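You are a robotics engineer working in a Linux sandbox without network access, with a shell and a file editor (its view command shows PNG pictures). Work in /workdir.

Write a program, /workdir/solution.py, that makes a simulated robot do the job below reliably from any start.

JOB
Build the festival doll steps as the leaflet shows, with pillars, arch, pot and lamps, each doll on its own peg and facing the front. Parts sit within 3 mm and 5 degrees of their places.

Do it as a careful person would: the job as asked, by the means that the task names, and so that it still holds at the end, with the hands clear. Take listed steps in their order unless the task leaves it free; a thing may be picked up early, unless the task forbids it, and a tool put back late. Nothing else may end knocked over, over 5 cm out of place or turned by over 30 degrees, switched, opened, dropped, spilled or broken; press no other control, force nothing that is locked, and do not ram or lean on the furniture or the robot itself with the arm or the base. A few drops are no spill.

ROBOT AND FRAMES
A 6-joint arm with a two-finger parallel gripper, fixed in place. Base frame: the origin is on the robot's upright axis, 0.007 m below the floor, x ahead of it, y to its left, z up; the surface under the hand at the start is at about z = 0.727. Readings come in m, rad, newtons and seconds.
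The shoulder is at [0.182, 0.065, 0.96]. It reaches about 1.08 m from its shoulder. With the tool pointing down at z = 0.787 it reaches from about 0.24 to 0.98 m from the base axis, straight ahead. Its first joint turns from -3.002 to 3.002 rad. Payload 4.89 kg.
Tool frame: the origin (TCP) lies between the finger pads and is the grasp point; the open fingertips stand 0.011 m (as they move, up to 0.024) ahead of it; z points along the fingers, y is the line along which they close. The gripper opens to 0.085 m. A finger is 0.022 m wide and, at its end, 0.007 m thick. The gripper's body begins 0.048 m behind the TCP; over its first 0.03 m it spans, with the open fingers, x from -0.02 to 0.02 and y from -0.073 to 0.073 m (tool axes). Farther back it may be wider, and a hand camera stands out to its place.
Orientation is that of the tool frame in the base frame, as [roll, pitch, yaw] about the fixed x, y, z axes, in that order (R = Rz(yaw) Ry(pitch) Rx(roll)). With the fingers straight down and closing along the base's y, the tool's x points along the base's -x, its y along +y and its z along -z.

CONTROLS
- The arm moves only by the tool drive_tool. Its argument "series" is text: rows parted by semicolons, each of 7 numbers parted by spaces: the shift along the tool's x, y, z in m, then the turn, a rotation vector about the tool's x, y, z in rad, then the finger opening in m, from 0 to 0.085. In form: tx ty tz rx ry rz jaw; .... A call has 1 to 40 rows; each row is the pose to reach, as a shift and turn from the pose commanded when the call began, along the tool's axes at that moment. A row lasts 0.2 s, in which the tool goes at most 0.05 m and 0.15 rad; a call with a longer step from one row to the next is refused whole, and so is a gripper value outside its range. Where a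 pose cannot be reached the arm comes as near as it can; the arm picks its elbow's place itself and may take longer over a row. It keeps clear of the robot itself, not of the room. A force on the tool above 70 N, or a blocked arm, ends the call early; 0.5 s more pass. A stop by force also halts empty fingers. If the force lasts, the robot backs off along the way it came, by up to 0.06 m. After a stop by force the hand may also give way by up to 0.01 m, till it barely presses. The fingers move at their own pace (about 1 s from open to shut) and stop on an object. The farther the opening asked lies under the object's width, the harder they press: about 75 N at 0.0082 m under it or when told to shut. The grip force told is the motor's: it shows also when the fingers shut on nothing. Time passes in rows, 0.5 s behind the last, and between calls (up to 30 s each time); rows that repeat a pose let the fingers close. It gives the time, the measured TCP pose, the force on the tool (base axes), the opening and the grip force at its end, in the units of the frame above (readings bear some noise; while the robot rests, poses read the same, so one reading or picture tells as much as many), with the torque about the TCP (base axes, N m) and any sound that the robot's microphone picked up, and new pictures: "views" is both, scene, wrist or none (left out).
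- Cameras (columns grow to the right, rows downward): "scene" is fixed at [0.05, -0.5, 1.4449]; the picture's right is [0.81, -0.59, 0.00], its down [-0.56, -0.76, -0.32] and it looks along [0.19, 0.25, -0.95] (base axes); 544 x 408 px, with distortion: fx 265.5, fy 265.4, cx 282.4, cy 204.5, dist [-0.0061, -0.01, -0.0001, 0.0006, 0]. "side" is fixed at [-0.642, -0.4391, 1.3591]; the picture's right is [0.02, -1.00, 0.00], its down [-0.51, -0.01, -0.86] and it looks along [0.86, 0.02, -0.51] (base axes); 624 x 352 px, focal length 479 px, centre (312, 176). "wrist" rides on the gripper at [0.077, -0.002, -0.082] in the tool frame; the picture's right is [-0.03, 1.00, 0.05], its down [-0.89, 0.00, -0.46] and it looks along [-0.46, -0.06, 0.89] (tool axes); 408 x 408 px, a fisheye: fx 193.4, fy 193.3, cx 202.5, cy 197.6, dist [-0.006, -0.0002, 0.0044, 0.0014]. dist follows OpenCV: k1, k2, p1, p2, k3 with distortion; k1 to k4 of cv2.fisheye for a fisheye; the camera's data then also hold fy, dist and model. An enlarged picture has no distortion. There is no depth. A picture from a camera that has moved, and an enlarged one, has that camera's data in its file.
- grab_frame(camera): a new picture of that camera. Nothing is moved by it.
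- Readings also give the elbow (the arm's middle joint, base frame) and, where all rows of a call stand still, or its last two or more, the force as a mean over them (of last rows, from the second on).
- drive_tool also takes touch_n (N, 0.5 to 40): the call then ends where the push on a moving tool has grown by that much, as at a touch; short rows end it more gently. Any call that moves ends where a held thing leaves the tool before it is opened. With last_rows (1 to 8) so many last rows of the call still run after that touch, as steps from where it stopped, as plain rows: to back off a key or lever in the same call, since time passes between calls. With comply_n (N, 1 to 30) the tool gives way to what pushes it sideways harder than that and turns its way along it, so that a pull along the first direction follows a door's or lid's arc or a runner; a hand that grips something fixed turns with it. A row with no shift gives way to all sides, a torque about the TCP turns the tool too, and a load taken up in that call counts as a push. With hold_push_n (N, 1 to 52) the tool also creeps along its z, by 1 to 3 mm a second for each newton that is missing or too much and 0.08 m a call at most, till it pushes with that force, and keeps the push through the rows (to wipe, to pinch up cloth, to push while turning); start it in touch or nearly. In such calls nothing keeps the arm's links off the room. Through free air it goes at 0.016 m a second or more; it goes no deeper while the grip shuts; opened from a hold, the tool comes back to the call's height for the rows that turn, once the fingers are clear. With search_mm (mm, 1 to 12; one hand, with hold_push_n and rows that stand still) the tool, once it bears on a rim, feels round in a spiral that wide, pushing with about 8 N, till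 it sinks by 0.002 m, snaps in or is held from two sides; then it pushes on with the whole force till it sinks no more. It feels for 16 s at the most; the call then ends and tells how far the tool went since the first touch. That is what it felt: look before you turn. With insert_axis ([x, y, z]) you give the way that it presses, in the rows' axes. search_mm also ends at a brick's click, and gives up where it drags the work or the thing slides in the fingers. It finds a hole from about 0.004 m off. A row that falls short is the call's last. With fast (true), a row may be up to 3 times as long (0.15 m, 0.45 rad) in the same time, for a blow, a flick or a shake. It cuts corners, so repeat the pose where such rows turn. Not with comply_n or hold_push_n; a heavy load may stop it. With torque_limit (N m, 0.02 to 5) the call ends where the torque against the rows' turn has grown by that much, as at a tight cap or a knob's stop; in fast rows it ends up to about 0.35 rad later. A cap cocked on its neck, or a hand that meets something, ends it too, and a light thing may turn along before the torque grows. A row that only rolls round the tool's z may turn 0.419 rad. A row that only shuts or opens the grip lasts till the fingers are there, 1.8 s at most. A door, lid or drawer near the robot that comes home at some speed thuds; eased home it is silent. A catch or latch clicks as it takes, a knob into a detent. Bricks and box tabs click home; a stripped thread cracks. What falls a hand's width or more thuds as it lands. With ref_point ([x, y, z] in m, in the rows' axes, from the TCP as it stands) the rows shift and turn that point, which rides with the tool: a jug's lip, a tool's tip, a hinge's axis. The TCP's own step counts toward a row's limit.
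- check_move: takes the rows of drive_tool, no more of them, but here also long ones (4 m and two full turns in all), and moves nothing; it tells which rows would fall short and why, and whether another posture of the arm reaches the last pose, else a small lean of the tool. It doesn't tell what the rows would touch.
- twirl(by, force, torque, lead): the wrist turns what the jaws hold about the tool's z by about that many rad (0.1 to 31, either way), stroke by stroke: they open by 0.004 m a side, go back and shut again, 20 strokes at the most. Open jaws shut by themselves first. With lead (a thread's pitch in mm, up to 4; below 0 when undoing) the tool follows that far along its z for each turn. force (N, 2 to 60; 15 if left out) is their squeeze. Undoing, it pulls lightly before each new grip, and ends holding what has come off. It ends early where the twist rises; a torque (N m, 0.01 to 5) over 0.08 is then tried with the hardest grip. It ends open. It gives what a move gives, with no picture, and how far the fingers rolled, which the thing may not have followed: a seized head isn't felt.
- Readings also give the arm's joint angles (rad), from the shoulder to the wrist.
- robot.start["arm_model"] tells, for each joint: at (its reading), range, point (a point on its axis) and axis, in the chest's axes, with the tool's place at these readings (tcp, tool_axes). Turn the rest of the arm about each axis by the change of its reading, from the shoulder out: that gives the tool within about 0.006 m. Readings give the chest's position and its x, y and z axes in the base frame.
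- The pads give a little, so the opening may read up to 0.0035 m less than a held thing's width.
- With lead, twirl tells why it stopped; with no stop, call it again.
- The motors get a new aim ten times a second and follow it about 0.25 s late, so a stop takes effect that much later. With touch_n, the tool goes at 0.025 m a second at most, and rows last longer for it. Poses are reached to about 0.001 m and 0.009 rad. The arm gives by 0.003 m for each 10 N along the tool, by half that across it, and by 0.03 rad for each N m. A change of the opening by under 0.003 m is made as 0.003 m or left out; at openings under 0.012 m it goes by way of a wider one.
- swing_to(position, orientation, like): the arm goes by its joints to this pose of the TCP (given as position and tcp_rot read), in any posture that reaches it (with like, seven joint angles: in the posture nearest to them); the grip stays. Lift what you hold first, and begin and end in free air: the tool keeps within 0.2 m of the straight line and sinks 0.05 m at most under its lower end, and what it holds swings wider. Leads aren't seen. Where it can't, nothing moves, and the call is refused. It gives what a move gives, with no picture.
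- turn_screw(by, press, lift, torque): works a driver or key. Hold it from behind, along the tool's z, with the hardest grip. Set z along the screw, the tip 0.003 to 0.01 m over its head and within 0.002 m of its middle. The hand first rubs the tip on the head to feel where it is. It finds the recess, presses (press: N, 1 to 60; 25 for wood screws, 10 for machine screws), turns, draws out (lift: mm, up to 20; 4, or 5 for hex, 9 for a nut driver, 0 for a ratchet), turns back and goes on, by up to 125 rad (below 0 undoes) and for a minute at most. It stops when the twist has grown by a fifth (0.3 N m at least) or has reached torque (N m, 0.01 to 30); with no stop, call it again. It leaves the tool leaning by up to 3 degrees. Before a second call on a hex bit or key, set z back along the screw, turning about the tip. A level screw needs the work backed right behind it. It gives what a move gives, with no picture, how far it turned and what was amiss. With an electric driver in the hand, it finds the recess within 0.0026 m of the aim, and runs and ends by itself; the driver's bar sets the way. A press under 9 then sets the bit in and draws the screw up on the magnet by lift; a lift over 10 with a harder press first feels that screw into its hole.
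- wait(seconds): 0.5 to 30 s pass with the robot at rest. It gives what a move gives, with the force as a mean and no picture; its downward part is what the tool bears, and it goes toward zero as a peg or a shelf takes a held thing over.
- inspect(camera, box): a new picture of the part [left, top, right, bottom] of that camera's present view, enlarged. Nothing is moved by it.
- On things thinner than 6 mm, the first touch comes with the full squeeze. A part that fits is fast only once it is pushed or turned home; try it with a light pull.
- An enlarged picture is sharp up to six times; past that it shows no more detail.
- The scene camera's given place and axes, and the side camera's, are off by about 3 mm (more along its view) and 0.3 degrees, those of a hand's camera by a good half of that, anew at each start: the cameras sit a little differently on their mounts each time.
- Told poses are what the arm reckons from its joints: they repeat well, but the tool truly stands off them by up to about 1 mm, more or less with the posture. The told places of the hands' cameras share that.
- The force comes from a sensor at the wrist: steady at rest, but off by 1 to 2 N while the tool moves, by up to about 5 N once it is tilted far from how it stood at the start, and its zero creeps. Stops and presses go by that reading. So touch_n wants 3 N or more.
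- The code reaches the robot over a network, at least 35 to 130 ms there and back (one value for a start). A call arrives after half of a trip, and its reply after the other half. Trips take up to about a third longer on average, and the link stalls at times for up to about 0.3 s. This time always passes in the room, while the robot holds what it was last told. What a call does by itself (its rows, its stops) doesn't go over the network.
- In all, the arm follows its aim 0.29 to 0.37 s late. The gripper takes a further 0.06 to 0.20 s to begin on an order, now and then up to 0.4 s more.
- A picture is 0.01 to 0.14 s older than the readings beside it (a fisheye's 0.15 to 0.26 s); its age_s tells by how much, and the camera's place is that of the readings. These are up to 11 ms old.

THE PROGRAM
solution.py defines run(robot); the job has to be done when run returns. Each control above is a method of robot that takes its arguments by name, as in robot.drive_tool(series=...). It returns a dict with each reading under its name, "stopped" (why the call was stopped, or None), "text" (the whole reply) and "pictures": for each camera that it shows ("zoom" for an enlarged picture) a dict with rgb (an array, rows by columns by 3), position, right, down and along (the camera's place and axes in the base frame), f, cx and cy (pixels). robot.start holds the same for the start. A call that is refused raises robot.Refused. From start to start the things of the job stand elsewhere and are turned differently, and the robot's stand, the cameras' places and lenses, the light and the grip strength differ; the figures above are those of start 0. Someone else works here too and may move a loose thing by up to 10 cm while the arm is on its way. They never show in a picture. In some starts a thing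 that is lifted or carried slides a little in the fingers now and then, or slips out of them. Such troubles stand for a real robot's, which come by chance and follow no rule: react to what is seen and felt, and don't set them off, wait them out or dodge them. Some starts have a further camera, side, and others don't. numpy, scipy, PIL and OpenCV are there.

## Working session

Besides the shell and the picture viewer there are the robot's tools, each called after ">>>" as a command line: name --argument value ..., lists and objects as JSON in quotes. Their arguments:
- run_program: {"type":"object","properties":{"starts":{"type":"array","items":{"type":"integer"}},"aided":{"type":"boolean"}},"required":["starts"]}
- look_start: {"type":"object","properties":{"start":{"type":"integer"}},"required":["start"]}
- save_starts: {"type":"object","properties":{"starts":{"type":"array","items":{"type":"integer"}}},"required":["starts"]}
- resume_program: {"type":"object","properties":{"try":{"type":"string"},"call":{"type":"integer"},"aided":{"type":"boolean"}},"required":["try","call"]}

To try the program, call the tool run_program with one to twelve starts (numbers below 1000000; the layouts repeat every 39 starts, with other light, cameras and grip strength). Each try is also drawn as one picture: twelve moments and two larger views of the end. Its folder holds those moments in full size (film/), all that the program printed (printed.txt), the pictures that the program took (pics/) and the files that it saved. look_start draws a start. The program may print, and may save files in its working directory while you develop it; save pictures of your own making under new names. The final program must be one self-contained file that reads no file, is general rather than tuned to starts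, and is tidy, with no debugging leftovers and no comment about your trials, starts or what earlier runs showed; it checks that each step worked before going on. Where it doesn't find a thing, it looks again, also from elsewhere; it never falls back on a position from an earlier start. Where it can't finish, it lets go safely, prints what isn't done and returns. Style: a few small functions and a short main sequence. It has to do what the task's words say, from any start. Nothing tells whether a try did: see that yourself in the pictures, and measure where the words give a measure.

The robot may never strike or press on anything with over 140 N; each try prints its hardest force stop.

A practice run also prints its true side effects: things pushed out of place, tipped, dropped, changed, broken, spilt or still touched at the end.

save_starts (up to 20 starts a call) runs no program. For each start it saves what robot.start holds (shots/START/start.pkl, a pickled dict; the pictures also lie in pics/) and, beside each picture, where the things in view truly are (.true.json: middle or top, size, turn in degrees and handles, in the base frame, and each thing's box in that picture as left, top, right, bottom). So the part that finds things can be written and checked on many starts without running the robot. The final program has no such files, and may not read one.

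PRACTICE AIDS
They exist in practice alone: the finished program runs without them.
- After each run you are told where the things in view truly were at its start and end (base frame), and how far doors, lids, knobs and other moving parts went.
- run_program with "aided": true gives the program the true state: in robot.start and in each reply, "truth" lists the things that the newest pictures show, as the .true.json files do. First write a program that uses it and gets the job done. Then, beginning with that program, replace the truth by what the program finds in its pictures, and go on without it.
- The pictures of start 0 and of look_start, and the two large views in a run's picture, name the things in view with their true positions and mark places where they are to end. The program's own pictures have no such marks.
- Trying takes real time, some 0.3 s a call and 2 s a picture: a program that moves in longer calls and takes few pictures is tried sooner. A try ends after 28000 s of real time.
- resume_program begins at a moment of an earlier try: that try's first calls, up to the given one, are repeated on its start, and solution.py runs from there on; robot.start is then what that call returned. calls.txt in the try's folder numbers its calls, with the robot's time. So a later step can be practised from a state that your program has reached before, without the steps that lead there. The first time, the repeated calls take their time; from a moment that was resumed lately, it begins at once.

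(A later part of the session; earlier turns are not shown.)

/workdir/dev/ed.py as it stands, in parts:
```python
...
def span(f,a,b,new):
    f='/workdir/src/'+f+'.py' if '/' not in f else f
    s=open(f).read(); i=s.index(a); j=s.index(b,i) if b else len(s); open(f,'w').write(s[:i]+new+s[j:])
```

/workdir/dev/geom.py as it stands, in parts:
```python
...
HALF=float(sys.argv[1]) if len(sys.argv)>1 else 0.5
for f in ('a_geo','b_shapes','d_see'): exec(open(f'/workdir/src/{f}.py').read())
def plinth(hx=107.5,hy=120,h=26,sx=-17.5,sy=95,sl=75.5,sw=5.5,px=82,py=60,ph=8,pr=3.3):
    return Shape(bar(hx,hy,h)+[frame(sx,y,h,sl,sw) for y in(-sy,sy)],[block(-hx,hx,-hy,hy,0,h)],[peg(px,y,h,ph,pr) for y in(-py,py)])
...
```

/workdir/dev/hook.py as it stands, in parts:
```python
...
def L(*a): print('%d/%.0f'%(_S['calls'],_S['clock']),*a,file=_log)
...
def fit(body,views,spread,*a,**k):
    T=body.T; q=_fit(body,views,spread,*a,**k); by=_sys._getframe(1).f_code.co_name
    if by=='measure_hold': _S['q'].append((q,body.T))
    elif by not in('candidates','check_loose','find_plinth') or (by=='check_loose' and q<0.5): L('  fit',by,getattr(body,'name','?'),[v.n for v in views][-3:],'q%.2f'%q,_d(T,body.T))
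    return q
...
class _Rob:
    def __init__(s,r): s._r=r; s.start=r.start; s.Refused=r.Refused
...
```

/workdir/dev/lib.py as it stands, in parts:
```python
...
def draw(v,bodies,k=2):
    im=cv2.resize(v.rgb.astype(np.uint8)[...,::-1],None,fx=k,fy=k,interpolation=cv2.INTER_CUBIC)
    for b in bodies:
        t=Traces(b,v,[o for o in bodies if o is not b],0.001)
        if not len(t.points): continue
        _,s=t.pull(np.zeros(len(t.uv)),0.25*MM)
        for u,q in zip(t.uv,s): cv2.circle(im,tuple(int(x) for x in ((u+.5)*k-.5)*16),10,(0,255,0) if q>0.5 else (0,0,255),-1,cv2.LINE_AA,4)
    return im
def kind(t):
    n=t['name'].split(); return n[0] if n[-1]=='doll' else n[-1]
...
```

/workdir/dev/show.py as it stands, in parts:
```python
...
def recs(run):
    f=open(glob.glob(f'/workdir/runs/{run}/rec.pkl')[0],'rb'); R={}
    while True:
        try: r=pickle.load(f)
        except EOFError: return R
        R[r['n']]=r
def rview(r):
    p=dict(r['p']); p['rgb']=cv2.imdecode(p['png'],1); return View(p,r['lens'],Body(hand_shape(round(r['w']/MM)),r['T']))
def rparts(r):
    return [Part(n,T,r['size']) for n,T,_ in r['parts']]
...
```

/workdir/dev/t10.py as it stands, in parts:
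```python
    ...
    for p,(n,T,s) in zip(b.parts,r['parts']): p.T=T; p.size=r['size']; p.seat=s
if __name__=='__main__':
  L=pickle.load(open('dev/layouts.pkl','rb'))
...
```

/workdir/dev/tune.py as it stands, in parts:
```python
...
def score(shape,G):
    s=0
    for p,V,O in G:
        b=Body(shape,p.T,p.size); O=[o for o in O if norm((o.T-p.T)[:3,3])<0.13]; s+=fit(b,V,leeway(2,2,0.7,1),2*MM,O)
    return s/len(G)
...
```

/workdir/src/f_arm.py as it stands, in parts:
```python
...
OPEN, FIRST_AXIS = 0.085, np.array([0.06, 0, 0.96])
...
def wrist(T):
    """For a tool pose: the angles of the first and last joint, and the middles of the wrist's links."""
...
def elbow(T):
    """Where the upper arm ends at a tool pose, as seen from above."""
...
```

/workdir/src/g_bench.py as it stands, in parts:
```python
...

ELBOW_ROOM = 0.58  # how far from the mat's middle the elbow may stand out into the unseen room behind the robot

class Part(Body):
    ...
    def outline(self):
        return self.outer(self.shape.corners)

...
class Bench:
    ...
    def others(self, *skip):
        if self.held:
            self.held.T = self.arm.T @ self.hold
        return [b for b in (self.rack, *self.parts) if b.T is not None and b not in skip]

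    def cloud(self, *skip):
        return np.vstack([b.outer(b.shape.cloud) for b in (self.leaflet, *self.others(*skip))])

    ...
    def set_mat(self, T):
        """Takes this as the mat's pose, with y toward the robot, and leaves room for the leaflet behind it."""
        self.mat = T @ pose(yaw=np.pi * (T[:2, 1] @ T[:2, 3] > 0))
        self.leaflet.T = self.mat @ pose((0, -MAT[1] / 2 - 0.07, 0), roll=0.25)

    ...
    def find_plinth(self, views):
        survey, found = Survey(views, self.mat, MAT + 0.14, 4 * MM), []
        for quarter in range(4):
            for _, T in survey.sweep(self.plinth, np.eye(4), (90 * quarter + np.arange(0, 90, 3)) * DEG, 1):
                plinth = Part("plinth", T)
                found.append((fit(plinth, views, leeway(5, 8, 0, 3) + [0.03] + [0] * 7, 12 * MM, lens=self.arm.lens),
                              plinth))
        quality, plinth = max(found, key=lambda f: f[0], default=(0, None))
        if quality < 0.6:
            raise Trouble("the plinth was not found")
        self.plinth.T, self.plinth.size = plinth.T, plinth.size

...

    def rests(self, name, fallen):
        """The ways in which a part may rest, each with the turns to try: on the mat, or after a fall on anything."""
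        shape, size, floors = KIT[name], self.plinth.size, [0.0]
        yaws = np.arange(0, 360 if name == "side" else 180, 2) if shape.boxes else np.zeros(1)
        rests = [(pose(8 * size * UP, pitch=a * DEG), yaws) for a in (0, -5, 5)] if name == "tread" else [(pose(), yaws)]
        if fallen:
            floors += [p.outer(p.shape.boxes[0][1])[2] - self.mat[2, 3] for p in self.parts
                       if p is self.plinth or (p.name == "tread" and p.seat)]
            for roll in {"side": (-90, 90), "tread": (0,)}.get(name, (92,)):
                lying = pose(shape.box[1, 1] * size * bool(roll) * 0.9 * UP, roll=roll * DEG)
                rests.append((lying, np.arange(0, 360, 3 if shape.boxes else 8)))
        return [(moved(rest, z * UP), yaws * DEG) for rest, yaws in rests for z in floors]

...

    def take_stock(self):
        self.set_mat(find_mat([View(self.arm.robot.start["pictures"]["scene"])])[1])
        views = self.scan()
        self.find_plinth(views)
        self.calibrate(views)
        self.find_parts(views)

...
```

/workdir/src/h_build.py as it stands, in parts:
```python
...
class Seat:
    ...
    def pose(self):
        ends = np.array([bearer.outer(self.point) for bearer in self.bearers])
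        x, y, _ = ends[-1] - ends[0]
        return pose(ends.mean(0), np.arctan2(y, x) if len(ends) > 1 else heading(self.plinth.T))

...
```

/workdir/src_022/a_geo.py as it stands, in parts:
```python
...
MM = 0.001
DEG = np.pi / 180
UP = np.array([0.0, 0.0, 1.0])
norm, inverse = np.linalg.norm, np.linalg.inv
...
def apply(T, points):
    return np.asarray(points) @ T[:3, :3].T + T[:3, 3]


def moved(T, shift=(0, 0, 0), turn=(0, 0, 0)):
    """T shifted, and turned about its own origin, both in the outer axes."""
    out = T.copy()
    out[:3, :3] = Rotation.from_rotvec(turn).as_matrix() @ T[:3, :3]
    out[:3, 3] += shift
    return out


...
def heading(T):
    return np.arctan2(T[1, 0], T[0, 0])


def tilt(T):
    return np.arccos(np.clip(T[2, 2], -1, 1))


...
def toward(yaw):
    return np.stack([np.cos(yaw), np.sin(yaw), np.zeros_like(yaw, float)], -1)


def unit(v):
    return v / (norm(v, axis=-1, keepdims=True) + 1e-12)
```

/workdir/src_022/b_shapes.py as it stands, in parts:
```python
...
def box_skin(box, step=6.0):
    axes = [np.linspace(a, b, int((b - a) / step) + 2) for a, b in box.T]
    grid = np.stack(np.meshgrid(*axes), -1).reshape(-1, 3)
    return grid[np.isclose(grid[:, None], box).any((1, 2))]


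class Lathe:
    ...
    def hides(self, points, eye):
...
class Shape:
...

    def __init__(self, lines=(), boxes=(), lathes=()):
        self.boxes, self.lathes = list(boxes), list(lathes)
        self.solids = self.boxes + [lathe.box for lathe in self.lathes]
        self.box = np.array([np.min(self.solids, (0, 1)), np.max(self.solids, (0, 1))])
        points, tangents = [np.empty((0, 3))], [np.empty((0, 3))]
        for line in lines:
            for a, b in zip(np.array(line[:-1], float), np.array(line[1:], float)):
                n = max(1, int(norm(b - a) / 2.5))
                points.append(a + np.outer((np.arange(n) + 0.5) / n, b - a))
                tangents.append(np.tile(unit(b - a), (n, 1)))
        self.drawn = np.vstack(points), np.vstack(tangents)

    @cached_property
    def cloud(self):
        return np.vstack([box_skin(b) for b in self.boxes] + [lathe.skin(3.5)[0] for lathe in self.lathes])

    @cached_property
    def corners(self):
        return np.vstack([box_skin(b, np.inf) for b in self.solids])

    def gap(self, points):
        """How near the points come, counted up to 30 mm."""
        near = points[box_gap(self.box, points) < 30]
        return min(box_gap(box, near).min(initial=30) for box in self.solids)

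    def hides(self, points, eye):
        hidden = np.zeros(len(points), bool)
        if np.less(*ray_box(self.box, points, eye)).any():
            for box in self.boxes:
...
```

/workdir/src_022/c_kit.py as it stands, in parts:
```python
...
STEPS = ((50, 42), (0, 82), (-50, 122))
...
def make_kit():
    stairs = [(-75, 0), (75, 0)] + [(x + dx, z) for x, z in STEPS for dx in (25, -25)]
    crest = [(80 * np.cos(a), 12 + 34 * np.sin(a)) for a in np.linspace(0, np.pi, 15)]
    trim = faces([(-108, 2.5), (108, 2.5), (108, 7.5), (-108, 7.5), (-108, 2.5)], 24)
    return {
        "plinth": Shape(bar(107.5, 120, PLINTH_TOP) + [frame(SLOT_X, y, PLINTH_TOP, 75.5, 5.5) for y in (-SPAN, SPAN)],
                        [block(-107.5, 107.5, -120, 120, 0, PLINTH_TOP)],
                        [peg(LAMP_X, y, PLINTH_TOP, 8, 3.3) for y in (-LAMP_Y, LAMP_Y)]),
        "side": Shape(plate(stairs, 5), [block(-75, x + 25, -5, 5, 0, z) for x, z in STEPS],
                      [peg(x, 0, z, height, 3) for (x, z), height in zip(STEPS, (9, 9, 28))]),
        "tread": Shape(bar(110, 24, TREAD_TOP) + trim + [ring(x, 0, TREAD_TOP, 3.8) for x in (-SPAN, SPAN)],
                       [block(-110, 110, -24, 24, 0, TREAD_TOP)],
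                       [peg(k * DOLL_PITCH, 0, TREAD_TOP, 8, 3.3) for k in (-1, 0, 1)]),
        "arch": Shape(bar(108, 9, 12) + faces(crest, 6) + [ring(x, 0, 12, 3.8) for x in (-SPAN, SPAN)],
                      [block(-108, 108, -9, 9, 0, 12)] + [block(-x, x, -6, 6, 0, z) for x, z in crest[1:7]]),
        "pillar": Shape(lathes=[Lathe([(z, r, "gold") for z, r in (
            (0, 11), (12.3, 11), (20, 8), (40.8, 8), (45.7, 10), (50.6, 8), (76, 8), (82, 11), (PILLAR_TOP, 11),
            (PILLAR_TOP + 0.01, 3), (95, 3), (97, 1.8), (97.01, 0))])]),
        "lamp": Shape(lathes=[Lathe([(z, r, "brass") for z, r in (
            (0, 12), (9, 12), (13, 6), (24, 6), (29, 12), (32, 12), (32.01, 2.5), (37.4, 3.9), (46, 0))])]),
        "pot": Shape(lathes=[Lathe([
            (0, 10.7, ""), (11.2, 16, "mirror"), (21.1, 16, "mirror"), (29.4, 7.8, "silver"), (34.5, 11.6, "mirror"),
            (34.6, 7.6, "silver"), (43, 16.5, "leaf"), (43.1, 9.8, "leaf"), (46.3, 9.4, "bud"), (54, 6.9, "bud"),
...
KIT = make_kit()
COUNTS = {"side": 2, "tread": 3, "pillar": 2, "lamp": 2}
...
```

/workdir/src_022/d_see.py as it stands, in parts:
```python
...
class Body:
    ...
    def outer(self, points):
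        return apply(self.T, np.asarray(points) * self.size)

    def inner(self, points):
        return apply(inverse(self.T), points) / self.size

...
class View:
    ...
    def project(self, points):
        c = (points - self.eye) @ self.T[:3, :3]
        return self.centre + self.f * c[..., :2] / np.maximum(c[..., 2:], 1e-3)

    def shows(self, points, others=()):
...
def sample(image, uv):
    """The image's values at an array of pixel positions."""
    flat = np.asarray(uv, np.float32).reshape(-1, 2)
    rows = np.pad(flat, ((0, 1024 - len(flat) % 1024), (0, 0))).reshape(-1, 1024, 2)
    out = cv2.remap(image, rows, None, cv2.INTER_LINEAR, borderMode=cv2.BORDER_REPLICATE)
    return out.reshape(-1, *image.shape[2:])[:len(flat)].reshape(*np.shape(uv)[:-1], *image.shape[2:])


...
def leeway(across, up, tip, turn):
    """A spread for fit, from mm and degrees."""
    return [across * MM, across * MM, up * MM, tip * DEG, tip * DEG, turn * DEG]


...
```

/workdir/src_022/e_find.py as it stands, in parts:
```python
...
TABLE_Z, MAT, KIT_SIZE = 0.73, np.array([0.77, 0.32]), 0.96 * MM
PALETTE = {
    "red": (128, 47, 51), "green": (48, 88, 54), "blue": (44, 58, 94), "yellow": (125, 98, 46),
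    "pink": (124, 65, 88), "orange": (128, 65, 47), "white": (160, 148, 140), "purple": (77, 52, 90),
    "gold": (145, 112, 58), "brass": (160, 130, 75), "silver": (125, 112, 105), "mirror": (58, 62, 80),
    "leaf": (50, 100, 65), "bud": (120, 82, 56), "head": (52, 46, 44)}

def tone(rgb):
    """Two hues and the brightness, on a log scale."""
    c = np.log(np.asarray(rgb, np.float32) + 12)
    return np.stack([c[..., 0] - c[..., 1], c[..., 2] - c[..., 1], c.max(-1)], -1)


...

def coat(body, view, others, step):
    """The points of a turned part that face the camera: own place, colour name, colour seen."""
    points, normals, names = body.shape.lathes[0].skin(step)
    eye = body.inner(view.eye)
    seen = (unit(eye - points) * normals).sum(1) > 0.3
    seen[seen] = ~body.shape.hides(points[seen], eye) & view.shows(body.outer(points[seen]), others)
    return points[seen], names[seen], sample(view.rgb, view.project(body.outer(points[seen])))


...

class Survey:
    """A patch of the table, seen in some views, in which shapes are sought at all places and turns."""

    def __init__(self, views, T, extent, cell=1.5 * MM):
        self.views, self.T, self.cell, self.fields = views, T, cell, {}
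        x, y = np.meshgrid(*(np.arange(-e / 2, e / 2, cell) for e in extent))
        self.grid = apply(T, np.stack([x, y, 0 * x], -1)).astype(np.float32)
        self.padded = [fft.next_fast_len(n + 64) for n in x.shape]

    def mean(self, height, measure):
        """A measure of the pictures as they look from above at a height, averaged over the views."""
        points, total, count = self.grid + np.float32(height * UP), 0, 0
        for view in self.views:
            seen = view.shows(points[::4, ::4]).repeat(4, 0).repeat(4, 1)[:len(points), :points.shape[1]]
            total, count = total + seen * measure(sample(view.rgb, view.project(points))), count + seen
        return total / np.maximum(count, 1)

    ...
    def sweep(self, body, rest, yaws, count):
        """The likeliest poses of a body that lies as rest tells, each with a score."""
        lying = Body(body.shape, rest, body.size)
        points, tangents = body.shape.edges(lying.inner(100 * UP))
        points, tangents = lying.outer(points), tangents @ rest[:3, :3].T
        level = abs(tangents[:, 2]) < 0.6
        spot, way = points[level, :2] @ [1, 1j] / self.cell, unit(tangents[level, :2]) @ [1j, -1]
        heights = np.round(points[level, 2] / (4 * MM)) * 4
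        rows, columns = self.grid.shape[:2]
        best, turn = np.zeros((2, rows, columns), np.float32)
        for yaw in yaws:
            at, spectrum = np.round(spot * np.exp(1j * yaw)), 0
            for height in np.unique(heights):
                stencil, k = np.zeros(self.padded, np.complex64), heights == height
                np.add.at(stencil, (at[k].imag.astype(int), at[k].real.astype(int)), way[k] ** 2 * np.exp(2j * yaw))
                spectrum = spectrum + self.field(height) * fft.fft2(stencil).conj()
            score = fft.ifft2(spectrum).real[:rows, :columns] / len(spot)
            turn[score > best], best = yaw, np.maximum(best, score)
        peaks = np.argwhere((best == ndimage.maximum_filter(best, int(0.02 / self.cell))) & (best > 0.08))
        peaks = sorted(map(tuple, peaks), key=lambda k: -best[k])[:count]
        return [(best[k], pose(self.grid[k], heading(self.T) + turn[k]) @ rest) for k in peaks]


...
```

View /workdir/v/a.png

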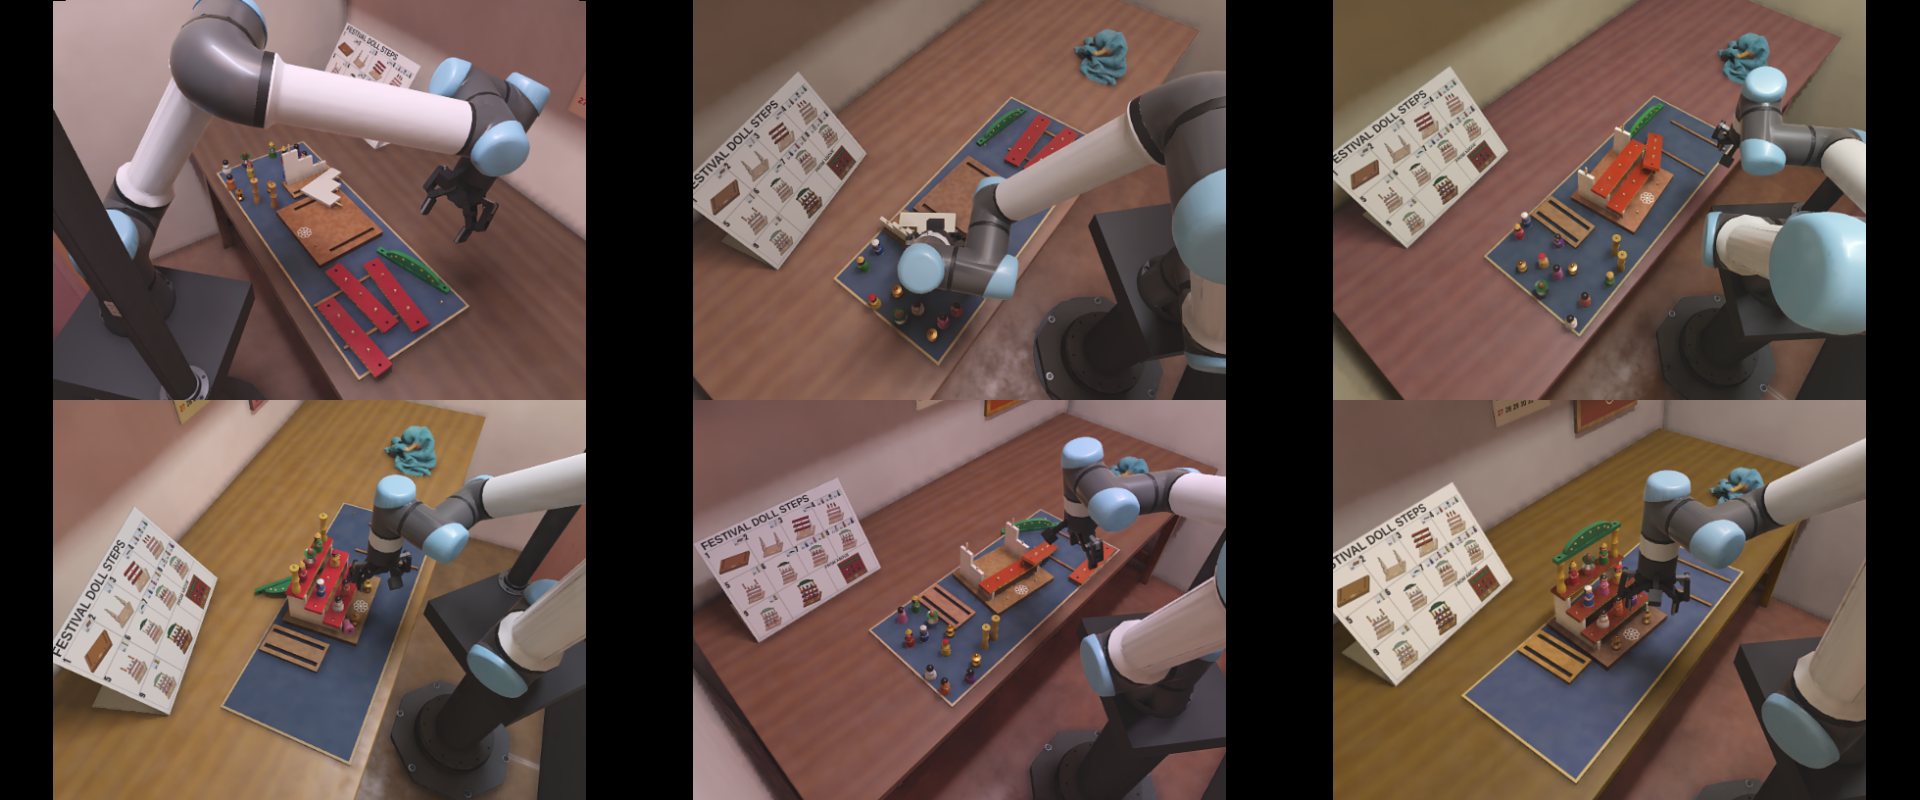

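```bash
cd /workdir && grep -h "check_loose" runs/027_start127/log.txt | head -4 | cut -c1-120; sed -n 3,5p runs/027_start127/log.txt | cut -c1-120; grep -h -A7 "slipped" runs/027_start48/log.txt | cut -c1-130; grep -h "check_loose" runs/027_start131/log.txt | cut -c1-100; cat > /tmp/a.py <<'E'
from dev.show import *
np.set_printoptions(precision=3,suppress=True)
R=recs('027_start132'); print([(n,R[n]['w'],R[n]['hold'][:3,3]) for n in (34,35)])
R=recs('027_start127')
for n in (30,72,84):
  r=R[n]; print(n,r['by'],[(nm,T[:3,3],round(tilt(T)/DEG)) for nm,T,s in r['parts'] if T is not None and not s and nm in('lamp','pillar','green')],[nm for nm,T,s in r['parts'] if T is None])
print({(kind(t),*t['centre']) for r in R.values() for t in r['truth'] if kind(t) in ('lamp','pillar','green')})
R=recs('027_start135'); r=R[110]; P=rparts(r); y=[p for p in P if p.name=='yellow'][0]; arch=[p for p in P if p.name=='arch'][0]
T=moved(r['T'],(y.T[2,3]+.043-r['T'][2,3])*UP); sw,_,links=wrist(T); e=elbow(T)-.134*toward(sw+np.pi/2); e[2]=.96+np.sqrt(.425**2-norm((e-FIRST_AXIS)[:2])**2)
c=arch.outer(arch.shape.cloud); print('links',cdist(links,c).min(1),'forearm',cdist(np.linspace(links[-1],e,9),c).min(1))
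E
./py /tmp/a.py
```

```text
116/219   fit check_loose blue [35] q0.43 [0.5 0.0 0.0][0.0 -0.3 0.0]
244/413   fit check_loose blue [63] q0.45 [-0.0 -0.0 0.0][-0.3 0.3 0.0]
280/466   fit check_loose purple [71] q0.29 [1.0 -0.3 0.1][0.2 0.2 0.0]
309/501   fit check_loose blue [74, 75, 76] q0.41 [-0.0 -0.0 0.2][0.4 0.2 0.0]
45/93   fit examine side [17] q0.18 [-1.3 -0.5 1.2][-0.5 1.3 0.7]
45/93 TROUBLE the side is not where it was examine<bring<put<build<run
77/165   fit examine side [26] q0.89 [0.4 0.1 -0.2][0.0 0.0 -0.1]
61/123 TROUBLE the part slipped out of the fingers drive<go<travel<insert<bring
90/161   fit check_loose side [22, 23, 25] q0.12 [-0.7 -0.0 0.3][-0.5 -0.4 -0.3]
90/161   fit check_loose side [22, 25] q0.35 [1.1 0.2 -0.2][0.1 -0.5 0.0]
93/196   fit examine side [28] q0.92 [0.1 0.0 -0.2][0.3 0.1 -0.1]
96/199   fit examine side [28, 29] q0.84 [0.0 -0.5 0.1][-0.0 0.0 0.1]
98/199 PICK side bring yaw 90 lean 55 [-47 18 110] room 4.2
101/206   fit check_loose blue [30] q0.02 [0.1 0.3 0.0][0.0 -0.0 -0.0]
101/206 TROUBLE something has been moved pick<pick<bring<put<build
120/213   fit check_loose purple [33] q0.25 [-0.1 0.2 0.3][-0.1 -0.2 0.0]
438/708   fit check_loose orange [107] q0.09 [0.1 0.1 0.0][-0.0 0.1 0.0]
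[(34, 0.0464, array([0.   , 0.   , 0.023])), (35, 0.0065, array([-0.   ,  0.   ,  0.027]))]
30 measure_hold<measure_hold [('pillar', array([ 0.367, -0.079,  0.737]), 0), ('pillar', array([ 0.359, -0.148,  0.738]), 0), ('lamp', array([ 0.07 , -0.278,  0.766]), 89), ('lamp', array([ 0.56 , -0.201,  0.737]), 0), ('green', array([ 0.425, -0.034,  0.737]), 0)] []
72 watch<scan [('pillar', array([ 0.367, -0.079,  0.737]), 0), ('pillar', array([ 0.359, -0.148,  0.738]), 0), ('lamp', array([ 0.07 , -0.278,  0.766]), 89), ('lamp', array([ 0.56 , -0.201,  0.737]), 0), ('green', array([ 0.425, -0.034,  0.737]), 0)] ['purple']
84 watch<scan [('pillar', array([ 0.367, -0.079,  0.737]), 0), ('pillar', array([ 0.359, -0.148,  0.738]), 0), ('lamp', array([ 0.07 , -0.278,  0.766]), 89), ('lamp', array([ 0.56 , -0.201,  0.737]), 0), ('green', array([ 0.425, -0.034,  0.737]), 0)] ['purple']
{('pillar', 0.367, -0.079, 0.783), ('pillar', 0.359, -0.148, 0.783)}
links [0.162 0.152 0.161 0.095 0.06 ] forearm [0.06  0.101 0.146 0.192 0.239 0.286 0.333 0.381 0.429]
```

```bash
cd /workdir && cat > dev/moves.py <<'E'
from dev.show import *
# loose things whose true place changed while not handled; and finder errors
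for run in sys.argv[1:]:
  for d in sorted(glob.glob('runs/'+run)):
    R=recs(d[5:]); out=[]; seen=set(); first={}
    for n,r in R.items():
        if r['held'] is not None: seen.add(r['parts'][r['held']][0])
        for t in r['truth'] or []:
            k=kind(t)
            if n<=10: first.setdefault(k,[]).append(t['centre'])
            elif k not in seen and k in first:
                dd=min(norm(np.subtract(t['centre'],c)) for c in first[k])
                if dd>.005: out.append('%s moved %.0fmm v%d call%d %s'%(k,dd/MM,n,r['call'],r['by'])); seen.add(k)
    r=R[17]; bad=[(nm,None if T is None else round(min([norm(t['centre']-apply(T,KIT[nm].box.mean(0)*r['size']))/MM for q in R.values() if q['n']<17 for t in q['truth'] if kind(t)==nm],default=0))) for nm,T,s in r['parts']]
    print(d[5:],out,[b for b in bad if b[1] is None or b[1]>3],r['by'])
E
./py dev/moves.py '027*' '022*' | grep -v "\[\] \[\] watch<examine"; python3 -m dev.show 027_start127 17 71; cp v/a.png v/b.png;  python3 -m dev.show 027_start48 29n 30; cp v/a.png v/c.png; python3 -m dev.show 027_start131 33 107; cp v/a.png v/d.png; python3 -m dev.show 027_start128 20r 34; python3 -c "
import cv2,numpy as np
r=lambda n:cv2.imread(f'v/{n}.png')
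cv2.imwrite('v/a.png',np.vstack([np.hstack([r('b'),r('c')]),np.hstack([r('d'),r('a')])]))"
```

```text
027_start127 [] [('side', 230), ('lamp', None), ('blue', None), ('purple', None)] watch<examine
027_start128 [] [('side', 243), ('pillar', 21)] watch<examine
027_start129 [] [('purple', 5)] watch<examine
027_start131 ['orange moved 76mm v73 call291 measure_hold<measure_hold'] [('purple', 579)] watch<examine
027_start138 ['purple moved 160mm v137 call600 watch<examine'] [] watch<examine
027_start48 ['side moved 81mm v20 call69 watch<scan'] [('side', 251), ('pillar', None)] watch<examine
022_start64 [] [('purple', 4)] watch<examine
022_start91 ['pink moved 88mm v101 call431 watch<examine'] [] watch<examine
```

View /workdir/v/a.png

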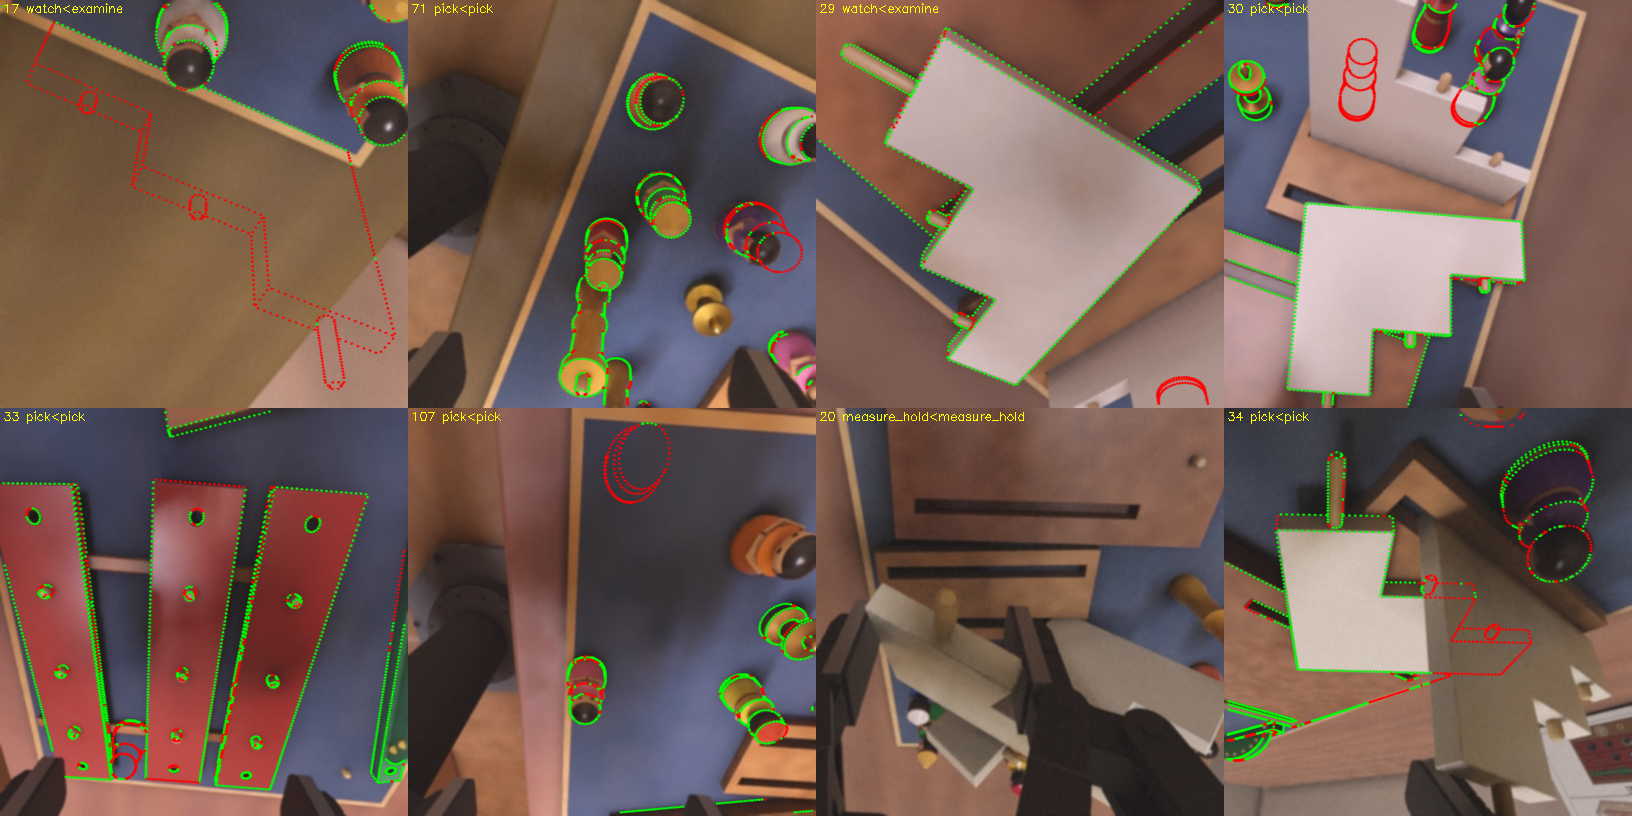

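```bash
cd /workdir && cat > dev/fset.py <<'E'
from dev.t10 import *
def dataset(run):
    R=recs(run); r=R[17]; s=int(run.split('start')[1]); ref={}
    for q in R.values():
        if q['n']<=10:
            for t in q['truth']:
                k=kind(t); ref.setdefault(k,[])
                if all(norm(np.subtract(t['centre'],c))>.01 for c in ref[k]): ref[k].append(np.array(t['centre']))
    for n,q in R.items():
        if q['held'] is not None and R[n-1]['held'] is None:
            k,T,_=R[n-1]['parts'][q['held']]
            if len(ref.setdefault(k,[]))<COUNTS.get(k,1): ref[k].append(apply(T,KIT[k].box.mean(0)*r['size']))
    return dict(s=s,run=run,views=[dict(R[n],lens=r['lens']) for n in range(3,17)],mat=r['mat'],size=r['size'],P=r['parts'][0][1],lens=r['lens'],ref=ref,parts=r['parts'],rack=r['rack'])
def bench(D):
    b=mk(D['s']); b.set_mat(D['mat']); b.plinth.T=D['P']; b.arm.lens[:]=D['lens']
    for p in b.parts: p.size=D['size']
    return b
if __name__=='__main__':
    S=[dataset(d[5:]) for d in sorted(glob.glob('runs/02[27]_*'))]; pickle.dump(S,open('dev/fset.pkl','wb'))
    np.set_printoptions(precision=2,suppress=True); C={}
    for D in S:
        P=[p for p in rparts(D) if p.T is not None]
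        for p in P:
            if p.shape.boxes and min(norm(p.outer(p.shape.box.mean(0))-c) for c in D['ref'][p.name])<.006:
                pts=p.outer(p.shape.cloud[::5]); rgb=np.vstack([sample(v.rgb,v.project(pts[v.shows(pts,P)])) for v in map(rview,D['views'][:8])])
                C.setdefault(p.name,[]).append(np.r_[np.median(rgb,0),np.median(tone(rgb),0),np.subtract(*np.percentile(tone(rgb),[75,25],0))])
    for k,c in C.items(): c=np.array(c); print(k,np.median(c,0),'min',c.min(0)[3:6],'max',c.max(0)[3:6])
E
./py dev/fset.py
```

```text
plinth [160.1  116.3   84.75   0.3   -0.21   5.15   0.12   0.19   0.2 ] min [ 0.14 -0.4   4.99] max [ 0.38 -0.12  5.32]
side [131.47 105.92  87.22   0.18  -0.16   4.97   0.07   0.08   0.26] min [ 0.08 -0.27  4.78] max [ 0.29 -0.03  5.21]
tread [161.89  70.81  66.36   0.54  -0.05   5.16   0.54   0.11   0.32] min [ 0.31 -0.29  4.92] max [0.82 0.17 5.5 ]
arch [51.22 83.07 59.34 -0.43 -0.32  4.56  0.24  0.12  0.26] min [-0.62 -0.53  4.41] max [-0.29 -0.23  4.78]
```

```bash
cd /workdir && cat > /tmp/a.py <<'E'
from dev.fset import *
S=pickle.load(open('dev/fset.pkl','rb'))
for D in S[::-1][:14]:
    b=bench(D); V=[rview(r) for r in D['views'][:8]]; sv=Survey(V,b.mat,MAT+.2); out=[]
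    for sc,T in sv.sweep(Part('side',size=D['size']),pose(),np.arange(0,360,2)*DEG,7):
        p=Part('side',T,D['size']); q=fit(p,V,leeway(4,1,0,2),6*MM,b.others()); e=min(norm(p.outer(p.shape.box.mean(0))-c) for c in D['ref']['side'])/MM
        out.append('%s%.2f/%.2f'%('*' if e<5 else '(%d)'%e,sc,q))
    print(D['run'],*out)
E
./py /tmp/a.py; python3 -m dev.show 027_start128 3r 4r 5r 6r 7r 8r 9r 10r
```

```text
027_start48 *0.47/0.74 (490)0.45/0.29 (476)0.45/0.29 (238)0.42/0.35 (251)0.41/0.36 (254)0.41/0.35 (263)0.40/0.33
027_start138 *0.43/0.70 (232)0.42/0.34 *0.42/0.73 (224)0.40/0.35 (281)0.38/0.30 (246)0.38/0.32 (255)0.37/0.32
027_start137 *0.43/0.71 *0.43/0.69 (240)0.41/0.28 (247)0.39/0.27 (236)0.39/0.28 (327)0.37/0.22 (182)0.37/0.25
027_start135 *0.43/0.72 *0.38/0.71 (275)0.37/0.32 (248)0.37/0.36 (235)0.36/0.40 (244)0.36/0.37 (292)0.35/0.33
027_start132 *0.43/0.76 *0.43/0.76 (265)0.40/0.32 (246)0.38/0.34 (234)0.38/0.29 (235)0.38/0.30 (242)0.37/0.31
027_start131 *0.46/0.67 *0.43/0.68 (239)0.43/0.29 (235)0.42/0.30 (262)0.40/0.28 (257)0.39/0.26 (272)0.39/0.24
027_start129 (249)0.41/0.36 *0.41/0.72 *0.39/0.71 (541)0.38/0.25 (550)0.38/0.21 (292)0.37/0.33 (285)0.37/0.31
027_start128 (252)0.43/0.33 *0.43/0.68 (258)0.42/0.32 (243)0.42/0.33 (289)0.41/0.29 (295)0.41/0.28 *0.34/0.65
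027_start127 *0.43/0.70 (230)0.42/0.37 (294)0.40/0.29 (309)0.39/0.25 (249)0.39/0.33 (243)0.39/0.31 (236)0.39/0.30
027_start125 *0.42/0.72 *0.40/0.65 (274)0.37/0.26 (253)0.37/0.28 (272)0.35/0.19 (233)0.34/0.32 (239)0.33/0.34
027_start123 *0.42/0.74 *0.40/0.69 (239)0.36/0.34 (247)0.36/0.34 (253)0.36/0.36 (10)0.35/0.40 (289)0.33/0.34
027_start121 *0.44/0.73 *0.40/0.75 (450)0.40/0.32 (533)0.39/0.27 (431)0.39/0.24 (484)0.39/0.30 (469)0.39/0.31
022_start91 *0.43/0.71 *0.43/0.71 (10)0.38/0.38 (369)0.36/0.30 (185)0.35/0.25 (317)0.35/0.33 (251)0.35/0.35
022_start85 *0.47/0.75 *0.44/0.73 (411)0.35/0.33 (431)0.34/0.30 (228)0.33/0.32 (227)0.33/0.30 (241)0.33/0.34
```

View /workdir/v/a.png

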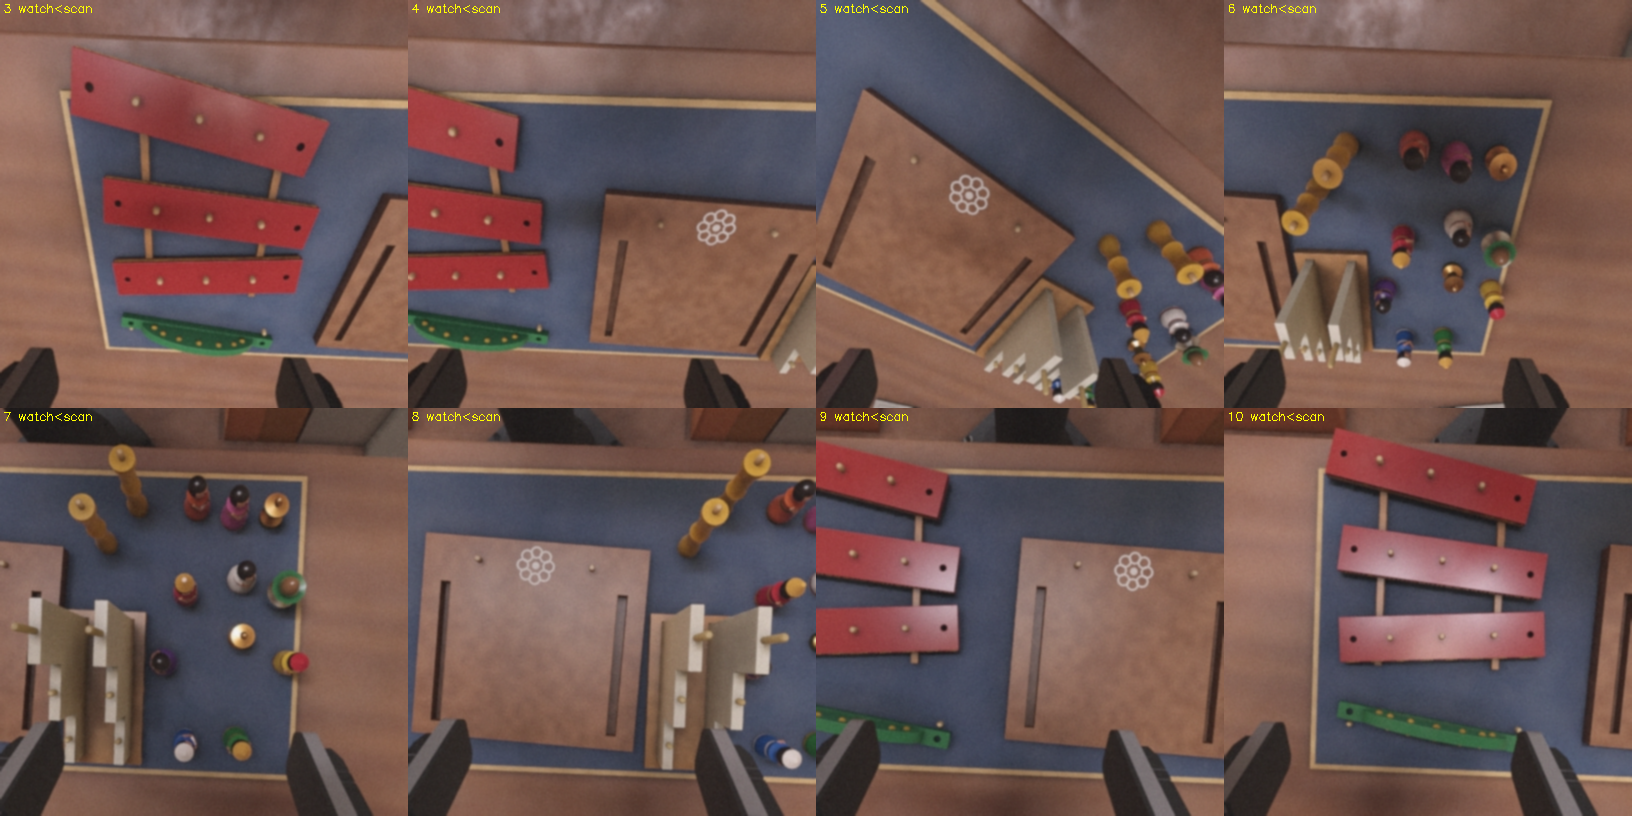

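```bash
cd /workdir && cat > /tmp/e2.py <<'E'
from dev.ed import *
sub('b_shapes','''    def __init__(self, lines=(), boxes=(), lathes=()):
        self.boxes, self.lathes = list(boxes), list(lathes)''','''    def __init__(self, lines=(), boxes=(), lathes=(), colour=None):
        self.boxes, self.lathes, self.colour = list(boxes), list(lathes), colour''')
sub('b_shapes','''    def gap(self, points):''','''    @cached_property
    def skin(self):
        """Points on the surface, with their normals and colours."""
        if not self.boxes:
            return self.lathes[0].skin(3.0)
        points = np.vstack([box_skin(box, 9) for box in self.boxes])[::5]
        return points, unit((points - self.box.mean(0)) / np.ptp(self.box, axis=0) ** 2), np.full(len(points), self.colour)

    def gap(self, points):''')
sub('c_kit','for (x, z), height in zip(STEPS, (9, 9, 28))]),','for (x, z), height in zip(STEPS, (9, 9, 28))], "ivory"),')
sub('c_kit','8, 3.3) for k in (-1, 0, 1)]),','8, 3.3) for k in (-1, 0, 1)], "scarlet"),')
sub('c_kit','for x, z in crest[1:7]]),','for x, z in crest[1:7]],\n                      colour="green"),')
sub('e_find','"head": (52, 46, 44)}','"head": (52, 46, 44), "ivory": (145, 122, 105),\n    "scarlet": (160, 66, 62)}')
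span('e_find','def coat(','class Survey','''def likeness(tones, names):
    """How like the named colours these tones are, from 0 to 1."""
    known, which = np.unique(names, return_inverse=True)
    off = (tones - tone([PALETTE[name] for name in known])[which]) / (0.2, 0.24, 0.5)
    return 1 / (1 + (off ** 2).sum(-1) / 6) ** 3


def colour_match(body, views, others):
    """How well the views show the body's colours where it faces them."""
    points, normals, names = body.shape.skin
    total, count = 0.0, 10
    for view in views:
        eye = body.inner(view.eye)
        seen = (unit(eye - points) * normals).sum(1) > 0.3
        seen[seen] = ~body.shape.hides(points[seen], eye) & view.shows(body.outer(points[seen]), others)
        if seen.any():
            total += likeness(tone(sample(view.rgb, view.project(body.outer(points[seen])))), names[seen]).sum()
            count += seen.sum()
    return total / count


''')
span('g_bench','    def rests','    def take_stock','''    def match(self, part, views, spread, reach=6 * MM):
        """Fits a part to the views, and tells how well its edges and colours agree with them (0 to 1)."""
        others, views = self.others(part), [view for view in views if view.shows(part.outline()).any()]
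        core = part.outer([part.shape.box.mean(0) * (1, 1, k) for k in (0.4, 0.8)])
        if any(b.shape.gap(b.inner(core)) < 3 for b in others) or colour_match(part, views, others) < 0.12:
            return 0.0
        quality, colour = fit(part, views, spread, reach, others), colour_match(part, views, others)
        return quality * (quality * min(3 * colour, 1) if part.shape.boxes else colour)

    def standing_guesses(self, survey, name):
        """Places where something like this part stands on the mat, or for a tread lies on the battens."""
        part = Part(name, size=self.plinth.size)
        yaws = np.arange(0, 360 if name == "side" else 180, 2) * DEG if part.shape.boxes else [0]
        rests = [pose(8 * part.size * UP, pitch=a * DEG) for a in (0, -5, 5)] if name == "tread" else [pose()]
        return [Part(name, T, part.size) for rest in rests for T in survey.sweep(part, rest, yaws, 30 // len(rests))]

    def identify(self, guesses, views, spread):
        """Gives the guessed places to the lost parts, the surest first."""
        scores = {guess: self.match(guess, views, spread) for guess in guesses}
        for guess in sorted(guesses, key=scores.get, reverse=True):
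            part = next((p for p in self.parts if p.name == guess.name and p.T is None), None)
            if part and scores[guess] > SURE / 2 and self.match(guess, views, spread, 3 * MM) > SURE:
                part.T = guess.T

    def find_standing(self, views):
        survey = Survey(views, self.mat, MAT + 0.2)
        for kind in ("side", "tread", "arch", None):
            lost = [p for p in self.parts if p.T is None and (p.name if p.shape.boxes else None) == kind]
            guesses = [g for name in sorted({p.name for p in lost}) for g in self.standing_guesses(survey, name)]
            self.identify(guesses, views, leeway(4, 1, 3 * (kind == "tread"), 2))
            if kind == "side" and sum(p.T is not None for p in lost) == 2:
                self.rack.T = moved(lost[0].T, (lost[1].T - lost[0].T)[:3, 3] / 2)

''')
sub('g_bench','ELBOW_ROOM = 0.58','SURE = 0.1  # the least match at which a part counts as seen\nELBOW_ROOM = 0.58')
sub('e_find','"""The likeliest poses of a body that lies as rest tells, each with a score."""','"""The likeliest poses of a body that lies as rest tells."""')
sub('e_find','[(best[k], pose(self.grid[k], heading(self.T) + turn[k]) @ rest) for k in peaks]','[pose(self.grid[k], heading(self.T) + turn[k]) @ rest for k in peaks]')
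sub('g_bench','for _, T in survey.sweep(self.plinth, np.eye(4),','for T in survey.sweep(self.plinth, pose(),')
E
./py /tmp/e2.py && cat > dev/t11.py <<'E'
from dev.fset import *
from multiprocessing import Pool
def one(D):
    b=bench(D); V=[rview(r) for r in D['views'] if 'scan' in r['by']]; L=[]; m=b.match; t=time.time()
    def match(p,*a):
        s=m(p,*a); c=p.outer(p.shape.box.mean(0)); e=min([norm(c-x) for x in D['ref'].get(p.name,[])],default=1)
        full=len(D['ref'].get(p.name,[]))==COUNTS.get(p.name,1)
        L.append((p,s,e<.008,full,len(a)>2)); return s
    b.match=match; b.find_standing(V)
    acc=[(p,s,ok,full) for p,s,ok,full,second in L if second and any(p.T is q.T for q in b.parts)]
    wrong=['%s %.2f'%(p.name,s) for p,s,ok,full in acc if full and not ok]; miss=[p.name for p in b.parts if p.T is None]
    low=sorted((round(s,2),p.name) for p,s,ok,full in acc if ok or not full)[:2]
    C=np.array([q.outer(q.shape.box.mean(0)) for q in b.parts if q.T is not None])
    fal=sorted((round(m(p,V,leeway(4,1,0,2),3*MM),2),p.name) for p,s,ok,full,sec in L if not sec and s>.06 and norm(C-p.outer(p.shape.box.mean(0)),axis=1).min()>.02)[::-1][:2]
    f=lambda l:' '.join('%s %.2f'%(n,s) for s,n in l)
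    return '%s low: %s | false: %s %s %s %.0fs'%(D['run'][4:],f(low),f(fal),'WRONG %s'%wrong if wrong else '','MISS %s'%miss if miss else '',time.time()-t)
if __name__=='__main__':
    S=pickle.load(open(sys.argv[1],'rb'))
    with Pool(2) as p:
        for l in p.imap(one,S): print(l,flush=True)
E
OMP_NUM_THREADS=1 OPENBLAS_NUM_THREADS=1 ./py dev/t11.py dev/fset.pkl
```

```text
start100 low: lamp 0.29 lamp 0.33 | false: side 0.34 side 0.31 WRONG ['pot 0.52']  32s
start111 low: green 0.29 red 0.31 | false: lamp 0.16 side 0.13   33s
start41 low: green 0.23 red 0.28 | false: white 0.15 pillar 0.13   35s
start44 low: green 0.19 yellow 0.20 | false: white 0.18 white 0.16   33s
start48 low: green 0.29 pillar 0.29 | false: side 0.10 side 0.10   35s
start58 low: lamp 0.31 purple 0.35 | false: side 0.18 side 0.18   37s
start64 low: green 0.20 red 0.31 | false: white 0.14 white 0.12   40s
start67 low: red 0.28 lamp 0.33 | false: white 0.13 lamp 0.12   41s
start74 low: red 0.34 green 0.35 | false: side 0.37 side 0.30   43s
start75 low: red 0.26 purple 0.31 | false: white 0.18 white 0.16   45s
start85 low: green 0.27 red 0.29 | false: side 0.13 side 0.12   42s
start91 low: purple 0.26 red 0.31 | false: side 0.13 side 0.12   43s
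start121 low: green 0.31 red 0.32 | false: side 0.20 side 0.19   41s
start123 low: red 0.28 purple 0.32 | false: side 0.14 white 0.13   41s
start125 low: red 0.31 blue 0.33 | false: white 0.13 side 0.12   34s
start127 low: green 0.20 purple 0.31 | false: white 0.13 side 0.13   34s
start128 low: purple 0.32 lamp 0.35 | false: tread 0.16 side 0.16   35s
start129 low: purple 0.28 green 0.33 | false: side 0.14 white 0.13   33s
start131 low: green 0.30 red 0.31 | false: pink 0.26 orange 0.19  MISS ['purple'] 32s
start132 low: red 0.32 green 0.33 | false: side 0.13 pot 0.13   33s
start135 low: green 0.36 red 0.37 | false: side 0.20 side 0.19 WRONG ['lamp 0.47']  39s
start137 low: green 0.29 lamp 0.33 | false: white 0.11 white 0.09   36s
start138 low: purple 0.31 red 0.34 | false: side 0.23 white 0.17   43s
start48 low: green 0.29 pillar 0.29 | false: side 0.13 side 0.12   39s
```

```bash
cd /workdir && cat > /tmp/a.py <<'E'
from dev.fset import *
S={D['run']:D for D in pickle.load(open('dev/fset.pkl','rb'))}; ims=[]
for k in ('027_start131','022_start44'):
    D=S[k]; b=bench(D); V=[rview(r) for r in D['views'] if 'scan' in r['by']]; b.find_standing(V)
    P=[p for p in b.parts if p.T is not None]
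    print(k,*['%s q%.2f c%.2f'%(p.name,fit(p,V,leeway(1,1,0,0),3*MM,b.others(p)),colour_match(p,V,b.others(p))) for p in P if not p.shape.boxes])
    ims+=[draw(V[i],P,2) if i==4 else cv2.resize(V[i].rgb.astype(np.uint8)[...,::-1],None,fx=2,fy=2) for i in (3,4)]
    if k[-3:]=='131':
        p=Part('purple',pose((*D['ref']['purple'][0][:2],b.mat[2,3])),D['size']); print(b.match(p,V,leeway(4,1,0,0)),colour_match(p,V,b.others(p)),V[4].project(p.T[:3,3])*2,[o.shape.gap(o.inner(p.outer([(0,0,10)]))) for o in [b.rack]])
cv2.imwrite('v/a.png',np.hstack([cv2.resize(i,None,fx=.6,fy=.6,interpolation=cv2.INTER_AREA) for i in ims]))
E
./py /tmp/a.py
```

```text
027_start131 pillar q0.79 c0.51 pillar q0.79 c0.51 lamp q0.78 c0.48 lamp q0.78 c0.45 pot q0.72 c0.59 red q0.81 c0.39 green q0.72 c0.41 blue q0.64 c0.53 yellow q0.74 c0.50 pink q0.68 c0.51 orange q0.73 c0.63 white q0.73 c0.68
0.32689836758794477 0.5681428286660629 [306.3426 448.476 ] [np.float64(11.582850444620163)]
022_start44 pillar q0.76 c0.40 pillar q0.74 c0.38 lamp q0.82 c0.34 lamp q0.79 c0.33 pot q0.76 c0.60 red q0.81 c0.47 green q0.74 c0.26 blue q0.73 c0.36 yellow q0.66 c0.30 pink q0.62 c0.53 orange q0.71 c0.48 white q0.72 c0.55 purple q0.60 c0.62
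```

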